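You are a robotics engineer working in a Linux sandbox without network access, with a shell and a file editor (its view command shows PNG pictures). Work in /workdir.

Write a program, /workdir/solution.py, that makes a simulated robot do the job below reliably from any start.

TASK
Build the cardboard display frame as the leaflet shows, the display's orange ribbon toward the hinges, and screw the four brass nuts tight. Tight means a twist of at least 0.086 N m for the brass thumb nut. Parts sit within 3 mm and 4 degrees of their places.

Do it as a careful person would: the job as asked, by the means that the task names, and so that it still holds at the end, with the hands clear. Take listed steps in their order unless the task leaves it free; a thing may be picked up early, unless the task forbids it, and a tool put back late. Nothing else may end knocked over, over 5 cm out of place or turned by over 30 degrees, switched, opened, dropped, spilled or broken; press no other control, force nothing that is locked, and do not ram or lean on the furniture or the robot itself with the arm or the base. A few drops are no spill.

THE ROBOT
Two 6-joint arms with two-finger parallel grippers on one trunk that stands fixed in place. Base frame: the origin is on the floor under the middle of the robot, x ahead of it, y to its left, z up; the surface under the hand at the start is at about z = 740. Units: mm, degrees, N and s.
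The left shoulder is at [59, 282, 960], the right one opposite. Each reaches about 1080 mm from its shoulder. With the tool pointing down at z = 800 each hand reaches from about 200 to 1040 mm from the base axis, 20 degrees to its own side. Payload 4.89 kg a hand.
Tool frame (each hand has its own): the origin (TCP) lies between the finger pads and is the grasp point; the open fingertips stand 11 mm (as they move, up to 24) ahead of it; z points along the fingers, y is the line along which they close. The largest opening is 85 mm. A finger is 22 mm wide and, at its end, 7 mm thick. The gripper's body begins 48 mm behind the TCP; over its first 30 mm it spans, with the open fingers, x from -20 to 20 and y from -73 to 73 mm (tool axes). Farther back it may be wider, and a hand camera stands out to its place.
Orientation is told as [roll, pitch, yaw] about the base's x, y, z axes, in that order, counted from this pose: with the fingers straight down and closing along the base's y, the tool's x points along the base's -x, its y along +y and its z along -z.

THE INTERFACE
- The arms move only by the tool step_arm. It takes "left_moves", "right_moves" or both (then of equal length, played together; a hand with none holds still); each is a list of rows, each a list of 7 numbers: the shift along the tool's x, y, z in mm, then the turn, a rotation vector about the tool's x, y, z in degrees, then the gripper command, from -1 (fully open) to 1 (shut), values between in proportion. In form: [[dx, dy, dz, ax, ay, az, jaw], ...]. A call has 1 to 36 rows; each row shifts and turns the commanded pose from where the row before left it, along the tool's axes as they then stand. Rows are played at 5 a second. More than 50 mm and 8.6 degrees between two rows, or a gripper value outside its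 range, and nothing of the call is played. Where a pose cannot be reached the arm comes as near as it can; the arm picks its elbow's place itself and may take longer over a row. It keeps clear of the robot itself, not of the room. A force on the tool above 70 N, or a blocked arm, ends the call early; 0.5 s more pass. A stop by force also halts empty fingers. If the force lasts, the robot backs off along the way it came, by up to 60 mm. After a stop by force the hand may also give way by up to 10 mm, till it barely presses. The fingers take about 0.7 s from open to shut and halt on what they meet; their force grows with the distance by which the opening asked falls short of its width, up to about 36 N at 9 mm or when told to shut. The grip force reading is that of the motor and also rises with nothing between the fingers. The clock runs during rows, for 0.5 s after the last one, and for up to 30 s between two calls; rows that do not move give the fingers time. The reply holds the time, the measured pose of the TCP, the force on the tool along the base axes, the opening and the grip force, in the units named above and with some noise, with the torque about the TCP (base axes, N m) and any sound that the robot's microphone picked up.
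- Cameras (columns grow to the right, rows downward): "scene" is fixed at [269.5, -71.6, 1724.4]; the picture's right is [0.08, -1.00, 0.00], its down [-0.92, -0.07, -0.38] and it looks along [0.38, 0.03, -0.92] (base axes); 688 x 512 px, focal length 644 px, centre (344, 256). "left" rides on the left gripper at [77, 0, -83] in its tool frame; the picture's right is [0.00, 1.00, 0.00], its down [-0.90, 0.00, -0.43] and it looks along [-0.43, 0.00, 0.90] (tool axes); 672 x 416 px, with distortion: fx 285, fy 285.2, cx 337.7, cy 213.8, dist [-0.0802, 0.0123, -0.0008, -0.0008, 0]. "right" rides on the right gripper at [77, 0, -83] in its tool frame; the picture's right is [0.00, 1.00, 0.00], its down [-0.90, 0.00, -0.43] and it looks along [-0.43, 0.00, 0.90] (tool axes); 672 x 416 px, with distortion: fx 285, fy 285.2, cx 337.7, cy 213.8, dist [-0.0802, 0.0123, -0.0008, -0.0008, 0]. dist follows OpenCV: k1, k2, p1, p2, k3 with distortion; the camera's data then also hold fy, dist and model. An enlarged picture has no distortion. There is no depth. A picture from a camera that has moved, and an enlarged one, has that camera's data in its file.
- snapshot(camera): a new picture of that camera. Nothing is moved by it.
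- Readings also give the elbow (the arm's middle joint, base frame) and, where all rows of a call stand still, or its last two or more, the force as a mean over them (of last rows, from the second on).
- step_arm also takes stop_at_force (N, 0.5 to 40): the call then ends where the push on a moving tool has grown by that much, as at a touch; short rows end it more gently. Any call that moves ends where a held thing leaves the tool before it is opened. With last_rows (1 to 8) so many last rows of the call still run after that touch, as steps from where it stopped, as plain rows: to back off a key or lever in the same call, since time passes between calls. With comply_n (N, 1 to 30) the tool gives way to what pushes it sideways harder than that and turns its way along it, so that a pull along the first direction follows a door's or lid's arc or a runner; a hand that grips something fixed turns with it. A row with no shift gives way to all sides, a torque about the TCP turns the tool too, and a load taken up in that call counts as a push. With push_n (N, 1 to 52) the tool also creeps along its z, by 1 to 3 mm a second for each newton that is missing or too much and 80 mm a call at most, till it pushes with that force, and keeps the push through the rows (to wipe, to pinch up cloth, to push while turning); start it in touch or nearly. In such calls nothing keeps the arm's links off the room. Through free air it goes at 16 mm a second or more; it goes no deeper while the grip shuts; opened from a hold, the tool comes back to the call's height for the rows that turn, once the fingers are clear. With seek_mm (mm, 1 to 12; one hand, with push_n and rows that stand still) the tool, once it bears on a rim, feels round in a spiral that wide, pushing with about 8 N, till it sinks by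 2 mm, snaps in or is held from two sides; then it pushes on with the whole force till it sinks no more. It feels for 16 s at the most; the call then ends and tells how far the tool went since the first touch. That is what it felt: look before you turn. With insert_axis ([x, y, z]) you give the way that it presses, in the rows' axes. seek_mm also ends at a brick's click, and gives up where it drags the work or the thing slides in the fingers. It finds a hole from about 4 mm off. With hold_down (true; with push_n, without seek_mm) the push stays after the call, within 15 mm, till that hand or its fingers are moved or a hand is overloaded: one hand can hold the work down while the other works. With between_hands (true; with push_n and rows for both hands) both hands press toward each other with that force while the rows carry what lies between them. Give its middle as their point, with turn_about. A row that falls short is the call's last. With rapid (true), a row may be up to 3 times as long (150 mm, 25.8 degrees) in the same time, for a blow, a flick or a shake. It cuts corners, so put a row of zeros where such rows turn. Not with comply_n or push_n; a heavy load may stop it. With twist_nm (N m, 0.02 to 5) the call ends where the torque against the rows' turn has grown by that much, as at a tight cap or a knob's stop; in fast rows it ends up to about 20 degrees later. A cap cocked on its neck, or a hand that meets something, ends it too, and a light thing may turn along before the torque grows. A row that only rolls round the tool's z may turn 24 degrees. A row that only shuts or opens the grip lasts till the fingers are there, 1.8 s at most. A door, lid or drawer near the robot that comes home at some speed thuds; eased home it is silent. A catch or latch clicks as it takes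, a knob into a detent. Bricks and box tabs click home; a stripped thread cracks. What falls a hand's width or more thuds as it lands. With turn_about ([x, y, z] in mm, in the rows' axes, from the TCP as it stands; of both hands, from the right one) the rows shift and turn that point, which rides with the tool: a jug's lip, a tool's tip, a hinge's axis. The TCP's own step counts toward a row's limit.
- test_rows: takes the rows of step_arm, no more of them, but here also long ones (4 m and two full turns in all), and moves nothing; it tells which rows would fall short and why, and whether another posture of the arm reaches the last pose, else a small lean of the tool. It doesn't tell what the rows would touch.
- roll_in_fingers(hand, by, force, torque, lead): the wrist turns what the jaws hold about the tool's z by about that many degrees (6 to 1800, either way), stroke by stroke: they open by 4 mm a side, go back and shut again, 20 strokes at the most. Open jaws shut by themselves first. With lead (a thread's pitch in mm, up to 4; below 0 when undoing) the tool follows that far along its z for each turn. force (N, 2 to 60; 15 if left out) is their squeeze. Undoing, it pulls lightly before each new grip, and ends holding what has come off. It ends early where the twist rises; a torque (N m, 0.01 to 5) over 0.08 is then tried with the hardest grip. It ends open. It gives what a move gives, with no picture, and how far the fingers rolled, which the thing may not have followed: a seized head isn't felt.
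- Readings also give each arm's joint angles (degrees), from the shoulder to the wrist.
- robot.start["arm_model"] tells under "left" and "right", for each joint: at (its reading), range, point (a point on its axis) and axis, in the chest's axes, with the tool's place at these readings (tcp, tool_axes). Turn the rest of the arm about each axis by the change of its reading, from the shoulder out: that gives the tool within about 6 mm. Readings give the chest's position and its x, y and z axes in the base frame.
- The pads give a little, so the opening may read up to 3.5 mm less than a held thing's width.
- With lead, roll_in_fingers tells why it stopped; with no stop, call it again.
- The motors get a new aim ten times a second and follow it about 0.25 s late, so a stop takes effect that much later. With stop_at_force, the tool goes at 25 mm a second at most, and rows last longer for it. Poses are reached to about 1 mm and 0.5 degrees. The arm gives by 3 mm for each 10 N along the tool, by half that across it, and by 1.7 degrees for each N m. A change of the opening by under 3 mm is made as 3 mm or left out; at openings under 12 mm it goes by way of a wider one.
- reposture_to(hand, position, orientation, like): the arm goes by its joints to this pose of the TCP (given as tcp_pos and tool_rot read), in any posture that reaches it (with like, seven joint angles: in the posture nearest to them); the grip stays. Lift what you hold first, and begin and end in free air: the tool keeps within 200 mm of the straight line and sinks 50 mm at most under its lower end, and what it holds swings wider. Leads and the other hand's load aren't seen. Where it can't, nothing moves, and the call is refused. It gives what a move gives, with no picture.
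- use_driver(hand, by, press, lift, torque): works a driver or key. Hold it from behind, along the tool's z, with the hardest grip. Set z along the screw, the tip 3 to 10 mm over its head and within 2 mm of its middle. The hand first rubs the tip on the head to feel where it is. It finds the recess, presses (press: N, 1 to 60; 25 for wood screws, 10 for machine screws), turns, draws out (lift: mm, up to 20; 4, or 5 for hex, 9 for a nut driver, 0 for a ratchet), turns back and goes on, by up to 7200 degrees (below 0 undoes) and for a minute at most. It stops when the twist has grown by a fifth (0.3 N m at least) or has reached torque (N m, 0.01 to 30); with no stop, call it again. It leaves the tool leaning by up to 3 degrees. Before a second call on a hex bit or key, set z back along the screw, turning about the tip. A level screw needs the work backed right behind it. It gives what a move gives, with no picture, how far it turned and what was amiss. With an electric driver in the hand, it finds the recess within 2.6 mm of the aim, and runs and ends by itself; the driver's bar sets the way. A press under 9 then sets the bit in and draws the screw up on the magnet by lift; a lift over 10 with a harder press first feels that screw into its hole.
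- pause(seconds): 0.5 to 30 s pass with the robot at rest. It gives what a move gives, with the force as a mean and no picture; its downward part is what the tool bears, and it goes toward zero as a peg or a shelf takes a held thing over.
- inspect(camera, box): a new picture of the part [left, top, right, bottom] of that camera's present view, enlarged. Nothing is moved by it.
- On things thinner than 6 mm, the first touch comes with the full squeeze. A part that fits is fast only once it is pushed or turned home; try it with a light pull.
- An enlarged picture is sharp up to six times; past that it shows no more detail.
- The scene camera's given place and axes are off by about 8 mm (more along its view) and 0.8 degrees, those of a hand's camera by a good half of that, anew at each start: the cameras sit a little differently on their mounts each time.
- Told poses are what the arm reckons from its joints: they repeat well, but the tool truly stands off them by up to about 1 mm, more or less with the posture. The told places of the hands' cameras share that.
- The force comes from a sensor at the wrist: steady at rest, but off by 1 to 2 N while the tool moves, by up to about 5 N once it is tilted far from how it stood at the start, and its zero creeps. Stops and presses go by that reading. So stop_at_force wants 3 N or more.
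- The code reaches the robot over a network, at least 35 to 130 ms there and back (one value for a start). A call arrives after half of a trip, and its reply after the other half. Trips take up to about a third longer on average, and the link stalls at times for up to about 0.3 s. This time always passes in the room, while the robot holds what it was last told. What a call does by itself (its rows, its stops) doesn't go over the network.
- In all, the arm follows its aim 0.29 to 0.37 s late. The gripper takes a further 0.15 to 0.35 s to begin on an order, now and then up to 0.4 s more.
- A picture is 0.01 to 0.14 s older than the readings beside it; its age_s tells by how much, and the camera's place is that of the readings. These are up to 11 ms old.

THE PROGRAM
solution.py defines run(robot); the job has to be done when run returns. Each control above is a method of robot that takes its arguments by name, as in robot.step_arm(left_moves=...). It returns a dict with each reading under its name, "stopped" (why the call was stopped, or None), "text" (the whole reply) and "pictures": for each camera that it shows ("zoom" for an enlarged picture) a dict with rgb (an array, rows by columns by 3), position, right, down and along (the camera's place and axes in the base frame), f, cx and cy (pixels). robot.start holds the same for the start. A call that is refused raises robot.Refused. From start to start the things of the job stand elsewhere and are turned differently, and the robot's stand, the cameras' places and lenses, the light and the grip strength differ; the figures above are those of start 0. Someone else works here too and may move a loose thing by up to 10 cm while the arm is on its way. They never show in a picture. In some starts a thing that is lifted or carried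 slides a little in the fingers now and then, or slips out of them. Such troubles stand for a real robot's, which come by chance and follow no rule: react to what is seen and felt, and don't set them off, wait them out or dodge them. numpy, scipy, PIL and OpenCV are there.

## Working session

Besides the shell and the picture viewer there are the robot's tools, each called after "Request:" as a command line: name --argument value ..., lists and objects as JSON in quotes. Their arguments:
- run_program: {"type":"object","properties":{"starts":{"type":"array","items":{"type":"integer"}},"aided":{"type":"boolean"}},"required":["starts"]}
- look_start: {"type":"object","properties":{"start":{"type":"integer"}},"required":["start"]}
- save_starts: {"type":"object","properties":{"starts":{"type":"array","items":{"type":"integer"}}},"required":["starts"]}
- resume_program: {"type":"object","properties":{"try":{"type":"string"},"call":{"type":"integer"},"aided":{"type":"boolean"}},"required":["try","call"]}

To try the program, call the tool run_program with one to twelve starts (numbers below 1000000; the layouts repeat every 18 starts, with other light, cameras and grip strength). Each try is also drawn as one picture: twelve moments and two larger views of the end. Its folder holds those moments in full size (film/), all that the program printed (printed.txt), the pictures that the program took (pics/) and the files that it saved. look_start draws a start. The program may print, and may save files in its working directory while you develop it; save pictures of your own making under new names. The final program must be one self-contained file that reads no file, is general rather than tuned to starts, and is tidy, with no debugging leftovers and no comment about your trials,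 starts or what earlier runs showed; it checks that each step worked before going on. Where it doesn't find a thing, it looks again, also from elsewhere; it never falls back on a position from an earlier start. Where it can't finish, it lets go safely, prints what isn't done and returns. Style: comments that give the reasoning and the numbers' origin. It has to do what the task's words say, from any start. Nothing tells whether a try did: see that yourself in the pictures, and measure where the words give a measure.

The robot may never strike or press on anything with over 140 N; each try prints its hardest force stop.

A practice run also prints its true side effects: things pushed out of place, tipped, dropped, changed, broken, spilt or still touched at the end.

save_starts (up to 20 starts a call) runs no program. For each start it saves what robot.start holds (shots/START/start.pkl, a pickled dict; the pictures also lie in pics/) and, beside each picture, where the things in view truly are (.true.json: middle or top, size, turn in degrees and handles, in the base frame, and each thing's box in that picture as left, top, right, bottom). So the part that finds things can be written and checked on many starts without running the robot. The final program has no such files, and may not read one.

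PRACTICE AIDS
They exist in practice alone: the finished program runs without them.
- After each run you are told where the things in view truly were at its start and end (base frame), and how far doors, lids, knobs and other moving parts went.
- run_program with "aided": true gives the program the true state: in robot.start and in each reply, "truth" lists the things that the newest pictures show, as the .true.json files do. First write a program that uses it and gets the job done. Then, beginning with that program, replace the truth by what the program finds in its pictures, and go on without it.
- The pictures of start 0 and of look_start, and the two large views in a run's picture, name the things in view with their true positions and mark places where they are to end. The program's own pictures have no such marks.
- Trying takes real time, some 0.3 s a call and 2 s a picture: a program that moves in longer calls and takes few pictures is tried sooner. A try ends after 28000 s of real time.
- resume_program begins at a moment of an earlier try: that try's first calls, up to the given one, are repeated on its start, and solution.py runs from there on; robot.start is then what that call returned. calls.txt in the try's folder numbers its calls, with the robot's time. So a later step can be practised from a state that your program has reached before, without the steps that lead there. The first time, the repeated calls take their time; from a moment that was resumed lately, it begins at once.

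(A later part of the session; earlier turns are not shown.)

```bash
cd /workdir && cat src/c_arm.py src/d_bench.py
```

```text
# ---------------------------------------------------------------- an arm and its camera

# Carried things and fingertips stay above this: a nut just begun on its stud reaches 41 mm.
CLEAR_Z = TABLE_Z + 54.0


def finger_reach(opening):
    """How far the fingertips stand ahead of the TCP: they swing on 57 mm links, 11 to 24 mm."""
    return 24.3 - 57.15 * (0.995 - np.sqrt(1 - (opening / 114.3 - 0.096) ** 2))


def fingertips(tool, opening):
    """The corners of the two 22 mm by 7 mm finger ends."""
    sides = [sign * (opening / 2 + thickness) for sign in (-1, 1) for thickness in (0.0, 7.0)]
    return carry(tool, grid_points((-11.0, 11.0), sides) + finger_reach(opening) * UP)


class Arm:
    def __init__(self, robot, side):
        self.robot, self.side = robot, side
        self.reply = robot.start
        self.aim = self.tool
        self.opening = FULL_OPEN
        # Where to put back what the hand holds if a step fails.
        self.way_back = None
        picture = robot.start["pictures"][side]
        self.lens = {key: picture[key] for key in ("f", "cx", "cy", "dist")}
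        self.size = np.array(np.shape(picture["rgb"])[1::-1])
        self.mount = inverse(self.tool) @ View(picture).told
        self.correction = np.eye(4)
        self.calibrated = False
        model = robot.start["arm_model"][side]
        points, axes = np.array(model["point"]), np.array(model["axis"])
        self.base = points[0] + robot.start["chest position"]
        in_plane = points - np.outer(points @ axes[1], axes[1])
        self.length = np.linalg.norm(in_plane[3] - in_plane[0]) + np.linalg.norm(in_plane[4] - in_plane[3])
        self.wrist_link = abs((points[6] - points[4]) @ axes[5])
        self.side_step = (points[5] - points[0]) @ axes[1]
        self.hand_length = (np.array(model["tcp"]) - points[5]) @ np.array(model["tool_axes"][2])
        self.outward = np.sign(self.base[1])
        # Here the arm is out of the other one's way and out of the scene camera's view of the work.
        self.rest = pose([self.base[0] + 320.0, self.base[1] + 30.0 * self.outward, TABLE_Z + 260.0], tool_axes(0.0))

    def read(self, name):
        return np.array(self.reply[f"{self.side}_{name}"], float)

    @property
    def tool(self):
        rotation = Rotation.from_euler("xyz", self.read("tool_rot"), degrees=True).as_matrix()
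        return pose(self.read("tcp_pos"), rotation @ TOOL_DOWN)

    def posture(self, tool):
        """For a tool pose: reach to spare, the last joint's turn, the arm's bearing, wrist housings."""
        wrist = tool[:3, 3] - self.hand_length * tool[:3, 2]
        span = wrist - self.base
        distance = max(np.hypot(span[0], span[1]), abs(self.side_step) + 1)
        bearing = np.degrees(np.arctan2(span[1], span[0]) - np.arcsin(self.side_step / distance))
        across = heading(bearing + 90.0)
        link = unit(np.cross(tool[:3, 2], across))
        fore_end = wrist - self.wrist_link * link - self.side_step * across
        stretch = np.linalg.norm(fore_end - self.base)
        twist = np.degrees(np.arctan2(link @ tool[:3, 1], -link @ tool[:3, 0]))
        return min(self.length - stretch, stretch - 200.0), twist, bearing, np.array([wrist, wrist - self.wrist_link * link, fore_end])

    def bearing(self, point):
        return self.posture(pose(point, TOOL_DOWN))[2]

    def reaches(self, tool):
        """The last joint ends at 175 degrees either way."""
        spare, twist = self.posture(tool)[:2]
        return spare > 8.0 and abs(twist) < 166.0

    def strain(self, tool):
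        """How little the pose suits this arm: near the end of its reach, or far on the other's side."""
        return max(0.0, 50.0 - self.posture(tool)[0]) / 5 + max(0.0, -self.outward * tool[1, 3] - 60.0) / 20

    def path(self, start, target, step):
        """Poses on the straight way, turning the way round that the last joint allows."""
        z = start[:3, :3].T @ target[:3, 2]
        axis = np.cross(UP, z)
        swing = axis * np.degrees(np.arctan2(np.linalg.norm(axis), z[2])) / (np.linalg.norm(axis) + 1e-12)
        spin = rotvec_of((start[:3, :3] @ turn(swing)).T @ target[:3, :3])[2]
        (_, twist0, bearing0, _), (_, twist1, bearing1, _) = self.posture(start), self.posture(target)
        wanted = twist1 - twist0 - (bearing1 - bearing0)
        spin = wanted + wrap(spin - wanted)
        shift = target[:3, 3] - start[:3, 3]
        count = int(max(np.linalg.norm(shift) / step, np.hypot(np.linalg.norm(swing), spin) / 8.0)) + 1
        return [pose(start[:3, 3] + t * shift, start[:3, :3] @ turn(t * swing) @ turn([0, 0, t * spin]))
                for t in np.arange(1, count + 1) / count]

    def call(self, control, **arguments):
        """Gives why the call was stopped, or None. The robot keeps its aim from call to call,
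        unless it was stopped or fell short."""
        try:
            self.reply = getattr(self.robot, control)(**arguments)
        except self.robot.Refused as refusal:
            self.aim = self.tool
            raise Trouble(f"the robot refused {control}: {refusal}") from refusal
        distance, angle = gap(self.aim, self.tool)
        if self.reply["stopped"] or distance > 2.0 or angle > 1.0:
            self.aim = self.tool
        if self.reply["stopped"]: log("   stop", self.side, self.reply["t"], self.reply["stopped"][:110], self.read("wrist_force"))  #D
        if "sound" in self.reply["text"] or "hear" in self.reply["text"]: log("   SOUND", [l for l in self.reply["text"].split("\n") if "sound" in l or "hear" in l])  #D
        CLOCK[0] = self.reply["t"]  #D
        return self.reply["stopped"]

    def play(self, poses, **options):
        for first in range(0, len(poses), 36):
            rows = []
            for target in poses[first:first + 36]:
                step = inverse(self.aim) @ target
                rows.append(np.round([*step[:3, 3], *rotvec_of(step[:3, :3]), 1 - 2 * self.opening / FULL_OPEN], 4).tolist())
                self.aim = target
            stopped = self.call("step_arm", **{f"{self.side}_moves": rows}, **options)
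            if stopped:
                return stopped
        return None

    def move(self, *targets, step=40.0, **options):
        legs = zip((self.aim,) + targets, targets)
        return self.play([waypoint for start, end in legs for waypoint in self.path(start, end, step)], **options)

    def settle(self, target):
        """The arm moves in whole mm along the tool's axes and sags a little; one more such step
        is made where it brings the tool nearer."""
        self.move(target, step=10.0)
        error = (inverse(self.tool) @ target)[:3, 3]
        if np.abs(error).max() > 0.65:
            self.move(self.aim @ pose(np.rint(error) * (np.abs(error) > 0.65)))

    def cleared(self, tool, hang=0.0):
        """The pose, raised if need be so that the fingertips, and a load that hangs lower, clear the work."""
        return raised(tool, max(0.0, CLEAR_Z + hang - fingertips(tool, self.opening)[:, 2].min()))

    def travel(self, target, hang=0.0):
        """Up, across and down."""
        stops = [self.cleared(end, hang) for end in (self.aim, target) if self.cleared(end, hang)[2, 3] > end[2, 3] + 1.0]
        stopped = self.move(*stops, target, step=40.0 if self.way_back is None else 20.0)
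        if stopped or gap(self.tool, target)[0] > 6.0:
            raise Trouble(f"the {self.side} hand did not get to {target[:3, 3].round()} ({stopped or 'it fell short'})")

    def lower(self, target, force):
        """Goes slowly to the target; tells whether it met something on the way."""
        stopped = self.move(target, step=3.0, stop_at_force=force)
        if stopped and "force" not in stopped:
            raise Trouble(stopped)
        return bool(stopped)

    def rise(self, height):
        stopped = self.move(raised(self.aim, height), step=10.0)
        if stopped:
            raise Trouble(stopped)

    def grip(self, opening):
        """Five rows give the fingers their 0.7 s and their delay. Gives the opening reached."""
        self.opening = opening
        self.play([self.aim] * 5)
        return float(self.read("grip_width"))

    def enlarge(self, box):
        picture = self.robot.inspect(camera=self.side, box=np.rint(box).astype(int).tolist())["pictures"]["zoom"]
        SHOT[0] += 1  #D
        return View(picture, self.correction)

    def look(self, points, margin):
        """An enlarged picture that takes in the points, with a margin in mm around them."""
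        q = carry(inverse(self.tool @ self.mount @ self.correction), np.reshape(points, (-1, 3)))
        depth = np.maximum(q[:, 2:], 20.0)
        flat = np.clip(np.concatenate([(q[:, :2] + margin) / depth, (q[:, :2] - margin) / depth]), -1.4, 1.4)
        r2 = (flat ** 2).sum(1, keepdims=True)
        k1, k2 = self.lens["dist"][:2]
        pixels = flat * (1 + k1 * r2 + k2 * r2 ** 2) * self.lens["f"] + [self.lens["cx"], self.lens["cy"]]
        low, high = np.clip(pixels.min(0), 0, self.size), np.clip(pixels.max(0), 0, self.size)
        # The box gets the picture's own shape, and six times is the most that shows more.
        half = self.size / 2 * np.clip(((high - low) / self.size).max(), 1 / 6, 1.0)
        middle = np.clip((low + high) / 2, half, self.size - half)
        return self.enlarge([*(middle - half), *(middle + half)])

    def tool_at(self, view):
        return view.told @ inverse(self.mount)

    def look_at_ends(self, frame, margin=14.0):
        """A sharp picture of each end of a part or of the plate."""
        return [self.look(carry(frame, end), margin) for end in (HOLES[:2], HOLES[2:])]

    def sharpen(self, part, frame):
        """A picture of a whole part tells its height to 2 mm; those of its ends tell it to 0.5."""
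        return fit(self.look_at_ends(frame), part, frame, (1.5, 1.0, 0.7))[0]

    def calibration_poses(self, frame):
        """Views of a sheet from two heights, three sides and two slants, which together tell the
        camera's place on the hand apart from the sheet's place on the table."""
        middle, bearing = frame[:3, 3], self.bearing(frame[:3, 3])
        poses = []
        for swing, height, lean, roll, aside in ((0, 150, 0, 0, 0), (-120, 150, 0, 0, 70), (-120, 50, 0, 0, 0), (0, 50, 0, 0, 0),
                                                 (120, 50, 0, 0, 0), (120, 150, 0, 0, -70), (30, 100, 25, 0, 0), (0, 100, 0, 22, 0)):
            axes = tool_axes(bearing + swing, lean, roll)
            poses.append(pose(middle - height * axes[:, 2] + aside * axes[:, 1], axes))
        return poses

    def calibrate(self, part, frame, poses):
        """The camera's told place is off by several mm; the holes have a quarter of one to spare."""
        self.correction = np.eye(4)
        views, found = [], []
        for tool in poses:
            self.travel(tool)
            view = self.look(carry(frame, part.corners), 18.0 if views else 45.0)
            seen = next(part.sight(view, frame, 45.0), None)
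            if seen is None:
                raise Trouble(f"the {part.name} is no longer where it was seen")
            seen = seen @ flat_pose((0, 0, 0), 180.0 * (seen[:3, 0] @ frame[:3, 0] < 0))
            frame = frame if views else pose([*seen[:2, 3], frame[2, 3]], seen[:3, :3])
            views.append(view)
            found.append(part.edges(view, seen, 1.2))
        correction = np.eye(4)

        def misfit(x):
            return np.concatenate([edge_misfit(view, frame @ nudge(x[6:]), edges, view.told @ correction @ nudge(x[:6]))
                                   for view, edges in zip(views, found)]), np.zeros(0)

        for softness in (3.0, 0.5, 0.15):
            x = solve(misfit, softness, np.zeros(12))
            correction, frame = correction @ nudge(x[:6]), frame @ nudge(x[6:])
            for view in views:
                view.camera = view.told @ correction
            found = [part.edges(view, frame, 1.2) for view in views]
        misfits = [np.abs(edge_misfit(view, frame, edges)) for view, edges in zip(views, found)]
        log("calibrated", self.side, part.name, len(views), correction[:3, 3].round(2), rotvec_of(correction[:3, :3]).round(2), fmt(frame), [(len(m), round(float(np.median(m)), 2)) for m in misfits])  #D
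        if any((each < 0.35).sum() < 0.5 * part.least_edges for each in misfits):
            raise Trouble(f"the views of the {part.name} disagree")
        self.correction, self.calibrated = correction, True


class Room:
    """Where the hands may go. Over the parts, and from them to the arms, the air is free. From
    25 mm outside that ground anything may stand that leans away at 55 degrees, as the leaflet does."""

    # Balls round the fingers, the two knuckles, the gripper's body and the camera (tool axes).
    BALLS = np.array([[0, 0, 0], [0, 48, -55], [0, -48, -55], [0, 0, -90], [78, 0, -92]], float)
    RADII = np.array([14.0, 24.0, 24.0, 42.0, 26.0, 62.0, 62.0, 62.0])

    def __init__(self, arms):
        self.ground = np.array([arm.base[:2] for arm in arms], np.float32)
        self.plate = None

    def include(self, points):
        self.ground = cv2.convexHull(np.concatenate([self.ground, np.asarray(points, np.float32)[:, :2]]))[:, 0]

    def allows(self, arm, tool):
        if not arm.reaches(tool):
            return False
        centres = np.concatenate([carry(tool, self.BALLS), arm.posture(tool)[3]])
        heights = centres[:, 2] - TABLE_Z
        outside = np.array([-cv2.pointPolygonTest(self.ground, centre[:2].tolist(), True) for centre in centres])
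        slope = np.radians(55.0)
        free = outside + self.RADII / np.sin(slope) < 25.0 + heights / np.tan(slope)
        # Loose parts and their rests are up to 16 mm high, the frame with its nuts 41 mm.
        floor = np.full(len(centres), 18.0)
        if self.plate is not None:
            beyond = np.maximum(np.abs(carry(inverse(self.plate), centres)[:, :2]) - PLATE.half, 0.0)
            floor[np.linalg.norm(beyond, axis=1) < self.RADII] = 42.0
        return bool(free.all() and (heights - self.RADII > floor)[1:].all())

    def viewpoint(self, arm, point, height, yaw):
        """Fingers down over the point at that yaw, or as near to that as the arm and the room allow.
        The hand may stand back until the camera sees the point at 48 degrees, between the fingers."""
        options = itertools.product(np.arange(0.0, 1.1 * (83.0 + height) - 76.0, 20.0), range(-180, 180, 15))
        for back, swing in sorted(options, key=lambda option: option[0] + 1.5 * abs(option[1])):
            tool = pose(point + height * UP - back * heading(yaw + swing), tool_axes(yaw + swing))
            if self.allows(arm, tool):
                return tool
        raise Trouble(f"the {arm.side} hand cannot get a view of {point.round()}")


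# ---------------------------------------------------------------- the table and what lies on it

# The leaflet's layers, each with the height of its top face over the plate's. The display's
# flange lies on the spacers, and the two frames pass round it.
LAYERS = ((SPACER, 3.6), (SPACER, 7.2), (DISPLAY, 14.5), (FRAME, 10.8), (FRAME, 14.4), (BEZEL, 18.0))


def tile_boxes(size, count):
    """Boxes that cover a picture, count by count, and overlap by a tenth."""
    tile = np.array(size) / (0.9 * count + 0.1)
    return [[*(0.9 * tile * index), *(0.9 * tile * index + tile)] for index in itertools.product(range(count), repeat=2)]


class Bench:
    """The two arms, the plate with the layers on it so far, and the parts that lie loose."""

    def __init__(self, robot):
        self.robot = robot
        self.arms = [Arm(robot, "left"), Arm(robot, "right")]
        self.active = self.arms[1]
        self.room = Room(self.arms)
        self.level = 0
        self.loose = {part: [] for part, _ in LAYERS}
        # After any surprise, what is known of the loose things' places is not trusted.
        self.stale = True

    @property
    def plate(self):
        """The middle of the plate's top face; y points toward the hinges."""
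        return self.room.plate

    @property
    def table_z(self):
        return self.plate[2, 3] - PLATE.thickness

    @property
    def stack_top(self):
        return max([top for part, top in LAYERS[:self.level] if part is not DISPLAY], default=0.0)

    def attempt(self, step, *arguments):
        """Runs a step; if it fails, lets go safely and gives None."""
        try:
            return step(*arguments)
        except Trouble as trouble:
            print(f"Noticed: {trouble}.")
            log("TROUBLE in", step.__name__)  #D
            self.stale = True
            for arm in self.arms:
                self.let_go(arm)
            return None

    @staticmethod
    def let_go(arm):
        """Puts a load back where it came from, or else straight down, and lifts the hand clear."""
        def holds():
            return arm.grip(arm.opening) > arm.opening + 2.0

        if arm.way_back is not None and holds():
            with suppress(Trouble):
                arm.travel(raised(arm.way_back, 25.0), hang=8.0)
            with suppress(Trouble):
                if holds():
                    arm.lower(raised(arm.aim, arm.way_back[2, 3] - arm.aim[2, 3] - 1.0), 4.0)
        arm.way_back = None
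        with suppress(Trouble):
            if arm.opening > 0.0:
                arm.grip(min(FULL_OPEN, max(arm.opening, arm.read("grip_width")) + 10.0))
            arm.move(arm.cleared(arm.aim), step=10.0)

    @staticmethod
    def park(arm):
        if gap(arm.aim, arm.rest)[0] > 10.0:
            arm.travel(arm.rest)

    def use(self, arm):
        """One arm works at a time; the other waits at its side."""
        self.active = arm
        for other in self.arms:
            if other is not arm:
                self.park(other)
        return arm

    def overviews(self):
        """Pictures of the whole table: from the scene camera and, if more are asked for, from each
        hand at three places, 320 mm up and so above the leaflet."""
        for arm in self.arms:
            self.park(arm)
        size = np.shape(self.robot.start["pictures"]["scene"]["rgb"])[1::-1]
        SHOT[0] += 9  #D
        yield [View(self.robot.inspect(camera="scene", box=np.rint(box).astype(int).tolist())["pictures"]["zoom"])
               for box in tile_boxes(size, 3)]
        for arm in self.arms:
            arm.opening, sets = FULL_OPEN, []
            arm.travel(raised(arm.rest, 60.0))
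            for x, y in ((380.0, 280.0), (380.0, 60.0), (640.0, 140.0)):
                place = np.array([x, y * arm.outward, TABLE_Z + 320.0])
                arm.travel(pose(place, tool_axes(arm.bearing(place))))
                sets.append([arm.enlarge(box) for box in tile_boxes(arm.size, 2)])
            arm.travel(raised(arm.rest, 60.0))
            self.park(arm)
            yield from sets

    @staticmethod
    def table_plan(views, cell):
        """All that the arms can reach, at the height of the parts' tops."""
        return Plan(views, np.array([620.0, 0.0, TABLE_Z + 12.0]), 520.0, cell)

    def find_stack(self, views, plan):
        """The plate under the outline that has hinges on one side, or None."""
        for guess in STACK.matches(plan, 12):
            top, share = STACK.confirm(views, guess, (6.0, 4.0, 2.0), lies_level)
            for plate in (raised(top, -self.stack_top) @ flat_pose((0, 0, 0), yaw) for yaw in (0, 180)):
                if share and hinge_contrast(views, plate) > 1.7:
                    return plate
        return None

    def renew_plate(self, views, plan):
        """Finds the plate in an overview. A hand's measurement is finer and stands unless the plate
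        has moved by more than the scene camera errs. Gives the plate as these views show it."""
        seen = self.find_stack(views, plan)
        log("overview plate", None if seen is None else fmt(seen))  #D
        if seen is not None and (self.plate is None or level_gap(seen, self.plate) > 30.0 or gap(seen, self.plate)[1] > 8.0):
            self.room.plate = flat_pose([*seen[:2, 3], TABLE_Z + PLATE.thickness], yaw_of(seen))
            self.room.include(carry(self.plate, PLATE.corners))
        return self.plate if seen is None else seen

    def survey(self, wanted):
        """Renews the list of loose parts, and goes on looking till the plate and the wanted part are seen."""
        parts = list(dict.fromkeys(part for part, _ in LAYERS[self.level:]))
        self.loose = {part: [] for part in self.loose}
        for views in self.overviews():
            plan = self.table_plan(views, 2.0)
            plate = self.renew_plate(views, plan)
            for part in (part for part in parts if not self.loose[part]):
                for frame in part.search(views, plan, 8):
                    if plate is None or level_gap(frame, plate) > 30.0:
                        # From afar heights are not to be trusted, and places only to some 20 mm.
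                        self.loose[part].append(flat_pose([*frame[:2, 3], TABLE_Z + 15.0], yaw_of(frame)))
                        self.room.include(carry(frame, part.corners * [0.75, 0.5, 0.0]))
            log("survey", {part.name: [f[:2, 3].round() for f in frames] for part, frames in self.loose.items()})  #D
            if plate is not None and self.loose[wanted]:
                break
        self.stale = False
        if self.plate is None:
            raise Trouble("the back plate is not to be seen")

    def calibrate(self, arm):
        """On the sheet that this arm can look at from the most sides."""
        if self.stale or not self.loose[SPACER]:
            self.survey(SPACER)
        options = [(part, frame, [tool for tool in arm.calibration_poses(frame) if self.room.allows(arm, tool)])
                   for part in (SPACER, FRAME, BEZEL) for frame in self.loose[part]]
        options = [option for option in options if len(option[2]) >= 6]
        if not options:
            raise Trouble(f"no sheet lies where the {arm.side} hand can look at it from all sides")
        arm.opening = FULL_OPEN
        self.use(arm).calibrate(*min(options, key=lambda option: arm.strain(option[2][0]) - 5 * len(option[2])))
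        return True

    def view_stack(self, arm, end=0):
        """A picture from over the plate's middle, or from over one end (-1 or 1) toward the other."""
        point = carry(self.plate, [50.0 * end, 0.0, 0.0])
        yaw, bearing = yaw_of(self.plate), arm.bearing(point)
        yaw = yaw + 90.0 * (1 + end) if end else bearing + wrap(yaw - bearing, 180.0)
        arm.opening = FULL_OPEN
        arm.travel(self.room.viewpoint(arm, point, 125.0, yaw))
        return arm.look(carry(self.plate, PLATE.corners), 40.0)

    def fit_plate(self, arm, view):
        """Renews the plate's pose from the studs' tips or, once nuts may hide them, from the bezel.
        Tells whether that worked."""
        def refine(plate):
            if self.level == len(LAYERS):
                top, share = BEZEL.confirm([view], raised(plate, self.stack_top), conditions=lies_level)
                return raised(top, -self.stack_top), share
            top, share = STACK.confirm([view], raised(plate, self.stack_top), (6.0, 4.0, 2.0), lies_level)
            if not share:
                return plate, 0.0
            plate = flat_pose([*top[:2, 3], plate[2, 3]], yaw_of(top))
            return fit(arm.look_at_ends(raised(plate, STUD_TOP), 10.0), Studs(HOLES), plate, conditions=lies_level)

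        plate, share = refine(self.plate)
        if share < 0.45:
            rough = self.find_stack([view], Plan([view], self.plate[:3, 3] + self.stack_top * UP, 130.0, 1.5))
            if rough is not None:
                plate, share = refine(rough)
        log("plate", arm.side, fmt(plate), "share %.2f" % share)  #D
        if share >= 0.45:
            self.room.plate = flat_pose(plate[:3, 3], yaw_of(plate))
        return share >= 0.45

    def stud_shift(self, arm, places):
        """How far these studs' tips show from where the plate was measured, with a load in hand."""
        plate, studs = self.plate, Studs(places)

        def keeps_plane(frame):
            return np.append(8.0 * rotvec_of(plate[:3, :3].T @ frame[:3, :3]), 3.0 * (frame[2, 3] - plate[2, 3]))

        seen, share = fit([arm.look(carry(plate, studs.tips), 10.0)], studs, plate, conditions=keeps_plane)
        shift = (seen[:3, 3] - plate[:3, 3]) * [1.0, 1.0, 0.0]
        log("   near studs", shift.round(2), "share %.2f" % share)  #D
        if share < 0.3 or np.linalg.norm(shift) > 1.8:
            raise Trouble("the plate has moved since it was measured")
        return shift

    def measure_stack(self, arm, end=0):
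        if not self.fit_plate(arm, self.view_stack(arm, end)):
            raise Trouble("the plate is not where it was, or its studs are hidden")
```

```bash
cd /workdir && cat src/e_layers.py
```

```text
# ---------------------------------------------------------------- laying the sheets and the display

# A way to take a part somewhere: the arm, its tool's pose in the part's frame, the part's goal.
Carry = namedtuple("Carry", "arm grasp goal")


def overlap(part, frame, other, other_frame):
    """Whether two parts' outlines, seen from above, come within 3 mm of each other."""
    boxes = [(tuple(f[:2, 3]), tuple(2 * p.half + 3.0), yaw_of(f)) for p, f in ((part, frame), (other, other_frame))]
    return cv2.rotatedRectangleIntersection(*boxes)[0] != cv2.INTERSECT_NONE


def corner_errors(part, frame, goal):
    """How far the part's corners lie from their places, in the goal's axes."""
    offset = inverse(goal) @ frame
    offset = offset @ flat_pose((0, 0, 0), wrap(yaw_of(offset), part.period) - yaw_of(offset))
    return carry(offset, part.corners) - part.corners


class Stacker:
    def __init__(self, bench):
        self.bench, self.room = bench, bench.room
        # Where parts were taken from; others can be set aside there.
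        self.vacated = []

    def lay_all(self):
        for part, top in LAYERS:
            for _ in range(7):
                self.bench.attempt(self.bring, part, top)
                if self.bench.attempt(self.check, part, top):
                    break
            else:
                return
            self.bench.level += 1

    def plan(self, part, source, goals, arms):
        """Ways to carry the part, best first. The fingers close across its width, 8 mm down its
        sides; 7 on the display's 7.3 mm flange, and 3 on a sheet on the stack, to leave the one below.
        To gain reach or to miss something, the hand may lean, or take it 22 mm off its middle,
        toward the camera so that this end stays in view."""
        depth = 7.0 if part is DISPLAY else 3.0 if overlap(part, source, PLATE, self.bench.plate) else 8.0
        leans = (0, -8, 8, -16, 16, -24, 24) if depth > 5.0 else (0,)
        goals = [goal @ flat_pose((0, 0, 0), yaw) for goal in goals for yaw in np.arange(0.0, 360.0, part.period)]
        options = []
        for arm, flip, lean, shift in itertools.product(arms, (0, 180), leans, (0, 22)):
            axes = tool_axes(flip, lean)
            tip = -shift * heading(flip) - (depth - 11.0 * abs(np.sin(np.radians(lean)))) * UP
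            grasp = pose(tip - finger_reach(2 * part.half[1]) * axes[:, 2], axes)
            for goal in goals:
                ends = (source @ grasp, goal @ grasp)
                if all(self.room.allows(arm, raised(end, height)) for end in ends for height in (0.0, 50.0)):
                    cost = sum(arm.strain(end) + abs(arm.posture(end)[1]) / 50 for end in ends)
                    options.append((cost + abs(lean) + shift / 3 + gap(source, goal)[1] / 10, Carry(arm, grasp, goal)))
        return [way for _, way in sorted(options, key=lambda option: option[0])]

    def bring(self, part, top):
        bench = self.bench
        if bench.stale or not bench.loose[part]:
            bench.survey(part)
        others = [(other, frame) for other in (BEZEL, FRAME, SPACER) if other is not part for frame in bench.loose[other]]
        if not bench.loose[part]:
            print(f"The {part.name} is not to be seen; it may lie under another part.")
            unmoved = [item for item in others if all(level_gap(item[1], place) > 35.0 for place in self.vacated)]
            return self.set_aside(*unmoved[0]) if unmoved else None
        sources = sorted(bench.loose[part], key=lambda source: sum(overlap(part, source, *item) for item in others))
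        for other, frame in others:
            # Sheets rest higher than the display, so where they overlap it they lie on top.
            if part is DISPLAY and overlap(part, sources[0], other, frame):
                self.set_aside(other, frame)
        for source in sources:
            for way in self.plan(part, source, [raised(bench.plate, top)], bench.arms)[:1]:
                arm = bench.use(way.arm)
                bench.measure_stack(arm)
                held, goal = self.pick(arm, part, source, [raised(bench.plate, top)])
                return self.place(arm, part, held, goal)
        raise Trouble(f"the {part.name} lies out of reach")

    def set_aside(self, part, source):
        bench = self.bench
        lying = [(other, frame) for other, frames in bench.loose.items() for frame in frames]
        places = [place for place in self.vacated if not any(overlap(SPACER, place, *item) for item in lying)]
        ways = self.plan(part, source, places, bench.arms)
        if not ways:
            raise Trouble(f"there is no place within reach to set the {part.name} aside")
        arm = bench.use(ways[0].arm)
        held, goal = self.pick(arm, part, source, places)
        goal = raised(goal, part.thickness - SPACER.thickness)
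        arm.travel(raised(goal, 25.0) @ inverse(held), hang=8.0)
        arm.lower(raised(goal, -2.0) @ inverse(self.held_pose(arm, part, held)), 4.0)
        self.release(arm, part)
        bench.loose[part].append(goal)

    def pick(self, arm, part, guess, goals):
        """Takes up the part. Gives its pose in the tool's frame, and the goal that suits this grip."""
        bench, width = self.bench, 2 * part.half[1]
        arm.opening = min(FULL_OPEN, width + 14.0)
        ways = self.plan(part, guess, goals, [arm])
        yaw = yaw_of(guess @ ways[0].grasp) + 180.0 if ways else arm.bearing(guess[:3, 3])
        arm.travel(self.room.viewpoint(arm, guess[:3, 3], 130.0, yaw))
        frame = next(part.sight(arm.look(carry(guess, part.corners), 45.0), guess, 45.0), None)
        if frame is None:
            raise Trouble(f"the {part.name} is no longer where it was seen")
        log("sighted", part.name, fmt(frame))  #D
        self.room.include(carry(frame, part.corners))
        tried, seen = [], frame
        for way in self.plan(part, frame, goals, [arm]):
            if any(abs(way.grasp[0, 3] - x) < 12.0 for x in tried):
                continue
            tried.append(way.grasp[0, 3])
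            arm.travel(raised(seen @ way.grasp, 35.0))
            seen, share = part.confirm([arm.look(carry(seen, part.corners), 10.0)], seen)
            log("   over", arm.side, fmt(seen), "share %.2f" % share, "grasp", fmt(way.grasp))  #D
            if not share:
                raise Trouble(f"the {part.name} is no longer where it was seen")
            arm.settle(raised(seen @ way.grasp, 25.0))
            if arm.lower(seen @ way.grasp, 4.0):
                if carry(inverse(seen), fingertips(arm.tool, arm.opening))[:, 2].min() > -2.2:
                    arm.rise(30.0)
                    continue
                # The tips stand on something low enough; as they close they reach out further.
                arm.rise(finger_reach(width) - finger_reach(arm.opening))
            # 4 mm under the width gives 18 N: firm, and far from crushing the card.
            if abs(arm.grip(width - 4.0) - width) > 2.5:
                raise Trouble(f"the fingers closed to {arm.read('grip_width')} mm, not on the {part.name}")
            arm.way_back, held = arm.tool, inverse(arm.tool) @ seen
            arm.rise(35.0)
            bench.loose[part] = [other for other in bench.loose[part] if other is not guess]
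            if part is not DISPLAY and tilt_of(seen) < 2.0 and level_gap(seen, bench.plate) > 120.0:
                self.vacated.append(seen)
            return self.held_pose(arm, part, held), way.goal
        raise Trouble(f"the fingers find no free place on the {part.name}")

    @staticmethod
    def held_pose(arm, part, held, sharp=False):
        """Where the part lies in the hand now; it may have slid."""
        view = arm.look(carry(arm.tool @ held, part.corners), 10.0)
        frame, share = part.confirm([view], arm.tool_at(view) @ held, (8.0,) + part.reaches)
        if not share:
            raise Trouble(f"the {part.name} is not in the hand as it was")
        rough = frame  #D
        frame = arm.sharpen(part, frame) if sharp else frame
        log("   held", fmt(inverse(arm.tool_at(view)) @ frame), "share %.2f" % share, "w", arm.read("grip_width"), arm.read("grip_force"), "sharp-rough", (inverse(rough) @ frame)[:3, 3].round(2), rotvec_of((inverse(rough) @ frame)[:3, :3]).round(2))  #D
        return inverse(arm.tool_at(view)) @ frame

    def check_studs(self, arm, part, held, goal):
        """With the load in hand, stops just short, where the camera sees two studs past its end."""
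        plate = self.bench.plate
        over = arm.cleared(goal @ inverse(held), hang=8.0)
        eye = carry(inverse(plate), (over @ arm.mount @ arm.correction)[:3, 3])
        side = np.sign(plate[:3, 0] @ over[:3, 0])
        end = np.array([side * part.half[0], 0.0, (over @ held)[2, 3] - plate[2, 3]])
        hidden = side * (eye[0] + (end[0] - eye[0]) * (eye[2] - STUD_TOP) / (eye[2] - end[2]))
        arm.travel(pose(-side * plate[:3, 0] * max(0.0, hidden + 7.0 - HOLES[0, 0])) @ over, hang=8.0)
        self.bench.stud_shift(arm, HOLES[HOLES[:, 0] * side > 0])
        arm.move(over)

    def place(self, arm, part, held, goal):
        bench = self.bench
        self.check_studs(arm, part, held, goal)
        tips_z = bench.plate[2, 3] + STUD_TOP
        for retries in range(3, -1, -1):
            held = self.held_pose(arm, part, held, sharp=True)
            seated = goal @ inverse(held)
            # The fingertips stand below a sheet, so it is let go a little high and slides the rest.
            spare = fingertips(seated, arm.read("grip_width"))[:, 2].min() - bench.plate[2, 3] - bench.stack_top
            target = raised(seated, -1.0 if part is DISPLAY else max(0.0, 0.7 - spare))
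            hover = raised(seated, 9.0 if part is DISPLAY else tips_z + 2.5 + part.thickness - goal[2, 3])
            if arm.lower(hover, 5.0):
                raise Trouble(f"the {part.name} met something above its place")
            arm.settle(hover)
            log("   hover", corner_errors(part, arm.tool @ held, goal)[:, :2].round(2).tolist())  #D
            touched = arm.lower(arm.aim @ inverse(hover) @ target, 6.0)
            short = arm.tool[2, 3] - target[2, 3]
            entered = tips_z - (arm.tool @ held)[2, 3] + part.thickness
            log("   lowered: touched", touched, "short %.1f entered %.1f" % (short, entered), corner_errors(part, arm.tool @ held, goal)[:, :2].round(2).tolist())  #D
            # A sheet that binds with the studs already in its holes frees itself when let go.
            if not touched or short < 3.0 or (part is not DISPLAY and entered > (5.0 if retries > 1 else 1.5)):
                return self.release(arm, part)
            arm.rise(hover[2, 3] + 2.0 - arm.aim[2, 3])
        raise Trouble(f"the {part.name} does not go down into its place")

    @staticmethod
    def release(arm, part):
        arm.way_back = None
        arm.grip(min(FULL_OPEN, 2 * part.half[1] + 12.0))
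        arm.rise(25.0)

    def check(self, part, top):
        """Tells whether the part lies in its place. A sheet that hangs on the studs is pressed
        home; a part that lies on the stack in any other way is set aside, to be brought anew."""
        bench = self.bench
        arm = bench.use(bench.active)
        for presses in range(3):
            view = bench.view_stack(arm)
            measured = bench.fit_plate(arm, view)
            goal = raised(bench.plate, top)
            frame = next(part.sight(view, goal, 70.0), None)
            frame = None if frame is None else arm.sharpen(part, frame)
            # The layer below may be of the same kind; it lies a whole sheet lower.
            if frame is None or ((part, round(top - 3.6, 1)) in LAYERS and frame[2, 3] < goal[2, 3] - 1.8):
                log("check: absent", part.name)  #D
                return False
            errors = corner_errors(part, frame, goal)
            # The frames' windows leave the display 1.2 mm all round.
            aligned = measured and np.abs(errors[:, :2]).max() < (0.9 if part is DISPLAY else 1.5)
            log("check", part.name, errors.round(2).tolist(), aligned)  #D
            if aligned and errors[:, 2].max() < (2.5 if presses else 1.8):
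                return True
            if part is DISPLAY or presses == 2 or np.abs(errors[:, :2]).max() > 3.0:
                break
            self.press(arm, frame, goal)
        print(f"The {part.name} lies amiss on the stack.")
        self.set_aside(part, frame)
        return False

    def press(self, arm, frame, goal):
        """Shut fingers press lightly on each end bar, between the studs; the higher end first."""
        arm.opening = 0.0
        for spot in sorted(carry(frame, [[-69.5, 0.0, 0.0], [69.5, 0.0, 0.0]]), key=lambda point: -point[2]):
            bearing = arm.bearing(spot)
            axes = tool_axes(bearing + wrap(yaw_of(goal) + 90.0 - bearing, 180.0))
            tool = pose([*spot[:2], goal[2, 3] + finger_reach(0.0)], axes)
            arm.travel(arm.cleared(tool))
            arm.lower(raised(tool, -2.0), 7.0)
            arm.rise(20.0)
```

```bash
cd /workdir && cat src/f_nuts.py
```

```text
# ---------------------------------------------------------------- the nuts

NUT_OPENING, NUT_SQUEEZE = 27.0, 11.0
# Leans at which camera and knuckles stay clear of the table.
LEANS = np.arange(-25.0, 51.0, 5.0)
# A stroke uses nearly the whole range of the last joint, in rows of 24 degrees.
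STROKE_ROWS = 13
STROKE_ADVANCE = NUT_PITCH * STROKE_ROWS * 24.0 / 360.0
SEATED = LAYERS[-1][1] - NUT_BOTTOM
# Well over the 0.086 N m asked, for the sensor's error; under the 0.2 at which the pads slip.
FINAL_TWIST = 0.14


def nut_depth(axis_z):
    """How far a nut reaches below its middle, for this upward part of its axis."""
    slant = np.sqrt(1.0 - np.minimum(axis_z ** 2, 1.0))
    return np.maximum(NUT_TOP * np.abs(axis_z) + 7.6 * slant, -NUT_BOTTOM * axis_z + 5.2 * slant)


def keeps(reference, level_weight, height_weight):
    """Conditions for a fit from one view: the nut stays near this place, and keeps this axis."""
    def conditions(frame):
        shift = (frame[:3, 3] - reference[:3, 3]) * [level_weight, level_weight, height_weight]
        return np.concatenate([shift, 0.15 * np.degrees(frame[:3, 2] - reference[:3, 2])])
    return conditions


class Ground:
    """How far each place around a nut is from anything but bare table."""

    def __init__(self, views, nut, table_z):
        plans = [Plan([view], np.array([*nut[:2, 3], table_z + 2.0]), 160.0, 2.0) for view in views]
        self.points = plans[0].points
        # Fingers and shadows move between the views; what lies on the table does not.
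        clutter = np.all([plan.clutter() for plan in plans], axis=0)
        clutter &= np.linalg.norm(self.points[..., :2] - nut[:2, 3], axis=-1) > 10.0
        clutter = ndimage.binary_opening(clutter, np.ones((2, 2)))
        self.room = 2.0 * ndimage.distance_transform_edt(np.pad(~clutter, 1))[1:-1, 1:-1]

    def crowding(self, point, yaw):
        """How much stands where the open fingers would come down."""
        feet = carry(flat_pose(point, yaw), grid_points((-11, -4, 4, 11), (-20, -15, -10, 10, 15, 20)))
        index = np.rint((feet - self.points[0, 0])[:, :2] / 2.0).astype(int)
        return np.maximum(0.0, 4.0 - self.room[index[:, 0], index[:, 1]]).mean()

    def free_places(self, near):
        """Bare places with room for the fingers, the roomy and near ones first."""
        points, room = self.points[::4, ::4].reshape(-1, 3), self.room[::4, ::4].ravel()
        score = np.minimum(room, 40.0) - 0.08 * np.linalg.norm(points - near, axis=1)
        return [points[index] for index in np.argsort(-score) if room[index] > 20.0]


class Fastener:
    def __init__(self, bench):
        self.bench, self.room = bench, bench.room
        self.spots, self.misses = [], []
        self.begun, self.tight = set(), set()

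    def fasten_all(self):
        """All four nuts are begun before any is tightened. The frame lies loose on the table,
        so for the tightening one hand holds it down while the other turns."""
        bench = self.bench
        for _ in range(30):
            if len(self.begun) < len(HOLES) and bench.attempt(self.next_nut) is False:
                break
        left, right = bench.arms
        right_end = 1 if bench.plate[1, 0] < 0 else -1
        for worker, holder, end in ((right, left, right_end), (left, right, -right_end)):
            for _ in range(4):
                studs = [k for k in sorted(self.begun - self.tight) if HOLES[k, 0] * end > 0]
                if studs:
                    bench.attempt(self.tighten_end, worker, holder, end, studs)

    def stud(self, k, height):
        return carry(self.bench.plate, HOLES[k] + height * UP)

    def find_spots(self):
        """Places off the finished studs that may be nuts, and have not been looked at in vain twice."""
        bench = self.bench
        for views in bench.overviews():
            plate = bench.renew_plate(views, bench.table_plan(views, 2.0))
            taken = [carry(plate, HOLES[k] + SEATED * UP) for k in self.begun]
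            spots = [spot for spot in NUT.spots(bench.table_plan(views, 1.0))
                     if all(np.linalg.norm(np.cross(unit(spot - views[0].eye), spot - nut)) > 16.0 for nut in taken)
                     and np.linalg.norm(spot - plate[:3, 3]) < 450.0]
            self.spots = sorted((spot for spot in spots if self.missed(spot) < 2), key=self.missed)
            log("spots", [s[:2].round().tolist() for s in self.spots])  #D
            if self.spots:
                break
        bench.stale = False

    def missed(self, spot):
        return sum(np.linalg.norm(spot - miss) < 15.0 for miss in self.misses)

    def next_nut(self):
        """Takes one nut a step further: onto a stud, or first upright and within easy reach.
        Gives False when there is none left to be found."""
        bench = self.bench
        if bench.stale or not self.spots or self.missed(self.spots[0]):
            self.find_spots()
        if not self.spots:
            return False
        spot = self.spots.pop(0)
        arm = bench.use(min(bench.arms, key=lambda arm: arm.strain(pose(spot + 60.0 * UP, TOOL_DOWN)) - arm.outward * spot[1] / 100))
        bench.measure_stack(arm)
        self.misses.append(spot)
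        nut, views = self.sight(arm, spot)
        self.misses.pop()
        free = [k for k in range(len(HOLES)) if k not in self.begun]
        if any(level_gap(pose(self.stud(k, 0.0)), nut) < 2.0 and self.on_stud(arm, k) is not None for k in range(len(HOLES))):
            return True
        ground = Ground(views, nut, bench.table_z)
        studs = [k for k in free if self.room.allows(arm, self.turning_pose(arm, self.stud(k, 70.0)))]
        direct = self.grips(arm, nut, ground, [0.0]) if tilt_of(nut) < 6.0 and studs else []
        if direct:
            held = self.pick(arm, nut, direct)[0]
            self.begin(arm, held, max(studs, key=lambda k: -arm.outward * self.stud(k, 0.0)[1] * (len(free) > 2)))
        else:
            self.lay_anew(arm, ground, *self.pick(arm, nut, self.grips(arm, nut, ground, LEANS)))
        return True

    def sight(self, arm, spot):
        """The nut's pose from two sides, which also tells a nut from a drawing of one."""
        arm.opening = FULL_OPEN
        wides, nears, points = [], [], []
        for swing in (-50.0, 50.0):
            arm.travel(self.room.viewpoint(arm, spot, 105.0, arm.bearing(spot) + swing))
            wides.append(arm.look([spot], 110.0))
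            seen = NUT.spots(Plan(wides[-1:], spot, 60.0, 1.0))
            spot = min(seen, key=lambda point, spot=spot: np.linalg.norm(point - spot), default=None)
            if spot is None:
                raise Trouble("no nut lies where one seemed to be")
            points.append(spot)
            nears.append(arm.look([spot], 22.0))
        middle, miss = crossing([view.eye for view in wides], points)
        nut, share = NUT.find_pose(nears, middle)
        log("nut", arm.side, fmt(nut), "share %.2f miss %.1f" % (share, miss), middle.round(1))  #D
        if share < 0.6 or not 1.0 < nut[2, 3] - self.bench.table_z < 50.0:
            raise Trouble("what seemed to be a nut does not show as one from close by")
        self.room.include(nut[:3, 3] + NUT_RADIUS * heading(np.arange(0.0, 360.0, 45.0)))
        return nut, wides

    def grips(self, arm, nut, ground, leans):
        """Grips across the knurl, best first: the tool's pose, and the lean at which to set the nut
        down again. A change of lean between taking and setting down tips the nut by as much."""
        middle, axis = nut[:3, 3], nut[:3, 2]
        standing = abs(axis[2]) > 0.97
        support = middle[2] - nut_depth(axis[2])
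        # On the peg strip, 8 mm high, the fingertips stay above the pegs' 6 mm.
        floor = support + (6.8 if 5.0 < support - self.bench.table_z < 11.0 else 0.8)
        azimuth = np.degrees(np.arctan2(axis[1], axis[0]))
        along_knurl = np.linspace(-NUT_TOP, NUT_TOP, 10)
        options = []
        for yaw in np.arange(0.0, 360.0, 15.0) if standing else (azimuth, azimuth + 180.0):
            crowding = ground.crowding(middle, yaw)
            tipped = np.degrees(np.arctan2(axis @ heading(yaw), axis[2]))
            for lean, aside in itertools.product(leans, (0.0, -3.0, 3.0, -6.0, 6.0) if len(leans) > 1 else (0.0,)):
                sin, cos = np.sin(np.radians(lean)), np.cos(np.radians(lean))
                depth = min(3.5 if standing else 5.0, (middle[2] - floor - 11.0 * abs(sin) - aside * sin) / cos)
                covered = (depth + along_knurl * np.cos(np.radians(tipped - lean)) > 0.0).sum()
                if covered < 5:
                    continue
                left = np.radians(np.abs(wrap(tipped + LEANS - lean)))
                sin, cos = np.sin(np.radians(LEANS)), np.cos(np.radians(LEANS))
                fall = np.maximum(0.0, depth * cos + 11.0 * np.abs(sin) + aside * sin - nut_depth(np.cos(left)))
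                costs = np.degrees(left) + 1.5 * fall + 0.1 * np.abs(LEANS)
                axes = tool_axes(yaw, lean)
                tool = pose(middle - axes @ [aside, 0.0, finger_reach(2 * NUT_RADIUS) - depth], axes)
                cost = costs.min() - covered + 0.1 * abs(lean) + 0.3 * abs(aside) + 15.0 * crowding
                options.append((cost + abs(wrap(yaw - arm.bearing(middle) - 40.0)) / 100, tool, LEANS[costs.argmin()]))
        chosen = []
        for _, tool, lean in sorted(options, key=lambda option: option[0]):
            distinct = all(abs(tool[:3, 1] @ other[:3, 1]) < 0.8 for other, _ in chosen)
            if distinct and self.room.allows(arm, tool) and self.room.allows(arm, raised(tool, 40.0)):
                chosen.append((tool, lean))
        return chosen

    def pick(self, arm, nut, grips):
        """Takes up the nut with the first grip that finds room. Gives the nut's pose in the tool's
        frame and that grip's lean for setting down."""
        for tool, lean in grips:
            arm.opening = NUT_OPENING
            arm.travel(raised(tool, 25.0))
            seen, share = fit([arm.look([nut[:3, 3]], 20.0)], NUT, nut, conditions=keeps(nut, 0.0, 3.0))
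            log("   over nut", fmt(seen), "share %.2f" % share, "tool", fmt(tool), "put lean", lean)  #D
            if share < 0.55 or gap(seen, nut)[0] > 4.0:
                raise Trouble("the nut is no longer where it was seen")
            tool = pose(seen[:3, 3] - nut[:3, 3]) @ tool
            arm.settle(raised(tool, 18.0))
            if arm.lower(tool, 4.0):
                if arm.tool[2, 3] > tool[2, 3] + 1.8:
                    arm.rise(25.0)
                    continue
                arm.rise(0.8)
            # 5 mm under the knurl's width gives about 18 N.
            if not 13.5 < arm.grip(NUT_SQUEEZE) < 17.0:
                raise Trouble(f"the fingers closed to {arm.read('grip_width')} mm, not on the nut")
            arm.way_back, held = arm.tool, inverse(arm.tool) @ seen
            held[1, 3] = 0.0
            arm.rise(30.0)
            return self.held_pose(arm, held), lean
        raise Trouble("the fingers find no way to the nut")

    @staticmethod
    def held_pose(arm, held, depth_weight=0.5):
        """Where the nut lies in the hand now. One view tells its distance poorly, so it is taken
        to lie as deep between the pads as it did, as far as the picture allows."""
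        view = arm.look([carry(arm.tool, held[:3, 3])], 20.0)
        expected = arm.tool_at(view) @ held
        frame, share = fit([view], NUT, expected, (4.0,) + NUT.reaches, keeps(expected, 0.0, depth_weight))
        free = fit([view], NUT, frame)[0]  #D
        log("   nut held", fmt(inverse(arm.tool_at(view)) @ frame), "share %.2f" % share, "was", held[:3, 3].round(2), "free", fmt(inverse(arm.tool_at(view)) @ free), "w", arm.read("grip_width"), arm.read("grip_force"))  #D
        if share < 0.5:
            raise Trouble("the nut is not in the hand as it was")
        return inverse(arm.tool_at(view)) @ frame

    def lay_anew(self, arm, ground, held, lean):
        """Sets the nut down on bare table near the plate, from where it is taken again."""
        bench = self.bench
        for place in ground.free_places(bench.plate[:3, 3])[:150]:
            if min(other.strain(pose(place + 60.0 * UP, TOOL_DOWN)) for other in bench.arms) > 0.0:
                continue
            for swing in sorted(range(-150, 151, 30), key=abs):
                axes = tool_axes(yaw_of(arm.aim) + 180.0 + swing, lean)
                tool = pose(place - axes @ held[:3, 3], axes)
                lowest = min(fingertips(tool, 2 * NUT_RADIUS)[:, 2].min(), place[2] - nut_depth((tool @ held)[2, 2]))
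                tool = raised(tool, bench.table_z - lowest)
                if self.room.allows(arm, tool) and self.room.allows(arm, raised(tool, 55.0)):
                    log("   lay anew", fmt(tool), "nut", fmt(tool @ held))  #D
                    arm.travel(raised(tool, 20.0), hang=6.0)
                    arm.lower(raised(tool, -3.0), 3.5)
                    arm.way_back = None
                    arm.grip(NUT_OPENING + 6.0)
                    arm.rise(30.0)
                    self.spots.insert(0, place + 8.0 * UP)
                    return
        raise Trouble("there is no free place to set the nut down")

    @staticmethod
    def turning_pose(arm, point):
        """Fingers down, the last joint wound back for a whole stroke."""
        return pose(point, tool_axes(arm.bearing(point) + 12.0 * STROKE_ROWS))

    def begin(self, arm, held, k):
        """Sets the nut on the stud, whose tip enters it by 3 mm, and gives it two strokes."""
        over = self.turning_pose(arm, self.stud(k, STUD_TOP - NUT_BOTTOM))
        # From 22 mm up the camera sees the stud past the nut.
        arm.travel(raised(over @ pose(-held[:3, 3]), 22.0), hang=6.0)
        over = pose(self.bench.stud_shift(arm, HOLES[k:k + 1])) @ over
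        for felt in range(4):
            held = self.held_pose(arm, held, 3.0 if felt else 0.5)
            if (over @ held)[2, 2] < np.cos(np.radians(6.0)):
                raise Trouble("the nut lies aslant in the fingers")
            touching = over @ pose(-held[:3, 3])
            arm.settle(raised(touching, 4.0))
            touched = arm.lower(raised(arm.aim, -11.0), 4.0)
            sunk = touching[2, 3] - arm.tool[2, 3]
            log("   on stud", k, "touched", touched, "sunk %.2f" % sunk, (arm.tool[:2, 3] - touching[:2, 3]).round(2), arm.read("wrist_force"))  #D
            if not touched:
                raise Trouble("the nut met no stud")
            if sunk > 1.5:
                break
            # It stood on the tip, which tells how deep it really lies between the pads.
            held[2, 3] -= sunk
            arm.rise(7.0)
        else:
            raise Trouble("the nut does not go onto the stud")
        arm.way_back = None
        self.wind(arm, 2, held[:3, 3])
        arm.rise(25.0)
        if self.on_stud(arm, k) is None:
            raise Trouble("the nut does not sit on its stud")

    @staticmethod
    def wind(arm, strokes, centre=(0.0, 0.0, 0.0)):
        """Turns the nut clockwise, stroke by stroke, following its thread down, until it resists.
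        centre is the nut's place in the tool's frame. Ends open; tells whether it resisted."""
        def rolls(angle, advance):
            return [arm.aim @ pose(centre) @ nudge([0, 0, advance * t, 0, 0, angle * STROKE_ROWS * t]) @ inverse(pose(centre))
                    for t in np.arange(1, STROKE_ROWS + 1) / STROKE_ROWS]

        for stroke in range(strokes):
            if stroke and arm.play(rolls(-24.0, 0.0)):
                raise Trouble(f"the open hand was stopped beside the nut ({arm.reply['stopped']})")
            if arm.opening != NUT_SQUEEZE and not 13.5 < arm.grip(NUT_SQUEEZE) < 17.5:
                raise Trouble(f"the fingers closed to {arm.read('grip_width')} mm, not on the nut")
            # Running down takes up to 0.05 N m.
            stopped = arm.play(rolls(24.0, STROKE_ADVANCE), twist_nm=0.09)
            log("   stroke", stroke, arm.tool[:3, 3].round(1), arm.read("wrist_force"), arm.read("wrist_torque"), arm.read("grip_width"))  #D
            arm.grip(NUT_OPENING)
            if stopped:
                return True
        return False

    def on_stud(self, arm, k):
        """The pose of the nut that stands upright on this stud, or None. Notes which it was."""
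        middle = self.stud(k, SEATED + 3.0)
        arm.opening = max(arm.opening, NUT_OPENING + 16.0)
        arm.travel(self.room.viewpoint(arm, middle, 65.0, yaw_of(arm.aim) + 180.0))
        nut, share = fit([arm.look([middle], 20.0)], NUT, pose(middle), (4.0,) + NUT.reaches, keeps(pose(middle), 1.0, 0.0))
        log("   nut on stud", k, fmt(inverse(self.bench.plate @ pose(HOLES[k])) @ nut), "share %.2f" % share)  #D
        if share < 0.5 or level_gap(nut, pose(middle)) > 2.0 or tilt_of(nut) > 6.0:
            self.begun.discard(k)
            return None
        self.begun.add(k)
        return nut

    def hold_frame(self, arm, end):
        """Shut fingertips press with 10 N on the bezel's end bar, between two studs. The hand leans
        45 degrees outward, which leaves the other one room to turn."""
        plate = self.bench.plate
        arm.opening = 0.0
        for swing, (yaw, roll) in itertools.product((0, -25, 25, -50, 50), ((90, 45), (-90, -45))):
            axes = tool_axes(yaw_of(plate) + 90.0 * (1 + end) + swing + yaw, 0.0, roll)
            tool = pose(carry(plate, [64.0 * end, 0.0, 0.0]) - finger_reach(0.0) * axes[:, 2], axes)
            tool = raised(tool, plate[2, 3] + self.bench.stack_top - fingertips(tool, 0.0)[:, 2].min())
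            if self.room.allows(arm, raised(tool, 8.0)) and self.room.allows(arm, raised(tool, 35.0)):
                arm.travel(arm.cleared(tool))
                touched = arm.lower(raised(tool, -5.0), 4.0)
                log("holder", arm.side, touched, fmt(arm.tool), "vs", fmt(tool))  #D
                if not touched or abs(arm.tool[2, 3] - tool[2, 3]) > 5.0:
                    raise Trouble("the holding hand does not find the bezel's top")
                arm.play([arm.aim] * 5, push_n=10.0, hold_down=True, insert_axis=(-axes[2]).round(4).tolist())
                return
        raise Trouble(f"the {arm.side} hand cannot reach the frame to hold it")

    def tighten_end(self, worker, holder, end, studs):
        bench = self.bench
        if bench.stale:
            views = next(bench.overviews())
            bench.renew_plate(views, bench.table_plan(views, 2.0))
            bench.stale = False
        bench.measure_stack(bench.use(worker), end)
        self.hold_frame(holder, -end)
        for k in studs:
            bench.measure_stack(worker, end)
            self.tighten(worker, k)
        bench.park(worker)
        holder.rise(30.0)

    def tighten(self, arm, k):
        """Runs the nut down and twists it tight. It counts as tight when the wrist has felt the
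        twist and the picture shows the nut down on the bezel."""
        twisted = False
        for _ in range(5):
            nut = self.on_stud(arm, k)
            if nut is None:
                raise Trouble("a nut is missing from its stud")
            left = nut[2, 3] - self.bench.plate[2, 3] - SEATED
            if twisted and left < 0.9:
                self.tight.add(k)
                return
            # The fingertips end 1 mm above the knurl's lower rim.
            tool = self.turning_pose(arm, nut[:3, 3] + (finger_reach(2 * NUT_RADIUS) - 3.5) * UP)
            arm.opening = NUT_OPENING
            arm.travel(raised(tool, 15.0))
            if arm.lower(tool, 4.0):
                raise Trouble("the fingers met something beside the nut")
            arm.settle(tool)
            twisted = self.wind(arm, int(max(left, 0.0) / STROKE_ADVANCE) + 2)
            if twisted:
                # From the last joint's middle, with the hardest grip.
                arm.move(pose(arm.aim[:3, 3], tool_axes(arm.bearing(nut[:3, 3]) + 60.0)))
                stopped = arm.call("roll_in_fingers", hand=arm.side, by=120.0, force=36.0, torque=FINAL_TWIST, lead=NUT_PITCH)
                log("   final", [l for l in arm.reply["text"].split("\n") if l.startswith(("fingers", "strokes", "stopped"))])  #D
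                arm.aim, twisted = arm.tool, "torque asked" in (stopped or "")
                arm.grip(NUT_OPENING)
            arm.rise(25.0)
        raise Trouble("a nut does not come tight")


def run(robot):
    bench = Bench(robot)
    fastener = Fastener(bench)
    if all(any(bench.attempt(bench.calibrate, arm) for _ in range(4)) for arm in bench.arms):
        Stacker(bench).lay_all()
    if bench.level == len(LAYERS):
        __import__("pickle").dump(dict(start={k: v for k, v in robot.start.items() if k != "pictures"}, pics={c: {k: v for k, v in p.items() if k != "rgb"} for c, p in robot.start["pictures"].items()}, corr=[a.correction for a in bench.arms], plate=bench.plate, ground=bench.room.ground, t=CLOCK[0]), open("state.pkl", "wb"))  #D
        fastener.fasten_all()
    for arm in bench.arms:
        bench.attempt(bench.park, arm)
    undone = [f"lay the {part.name}" for part, _ in LAYERS[bench.level:]]
    if len(fastener.tight) < len(HOLES):
        undone.append(f"screw {len(HOLES) - len(fastener.tight)} of the nuts tight")
    log("end")  #D
    print("Not done: " + ", ".join(undone) + "." if undone else "The frame is built and its four nuts are tight.")
```

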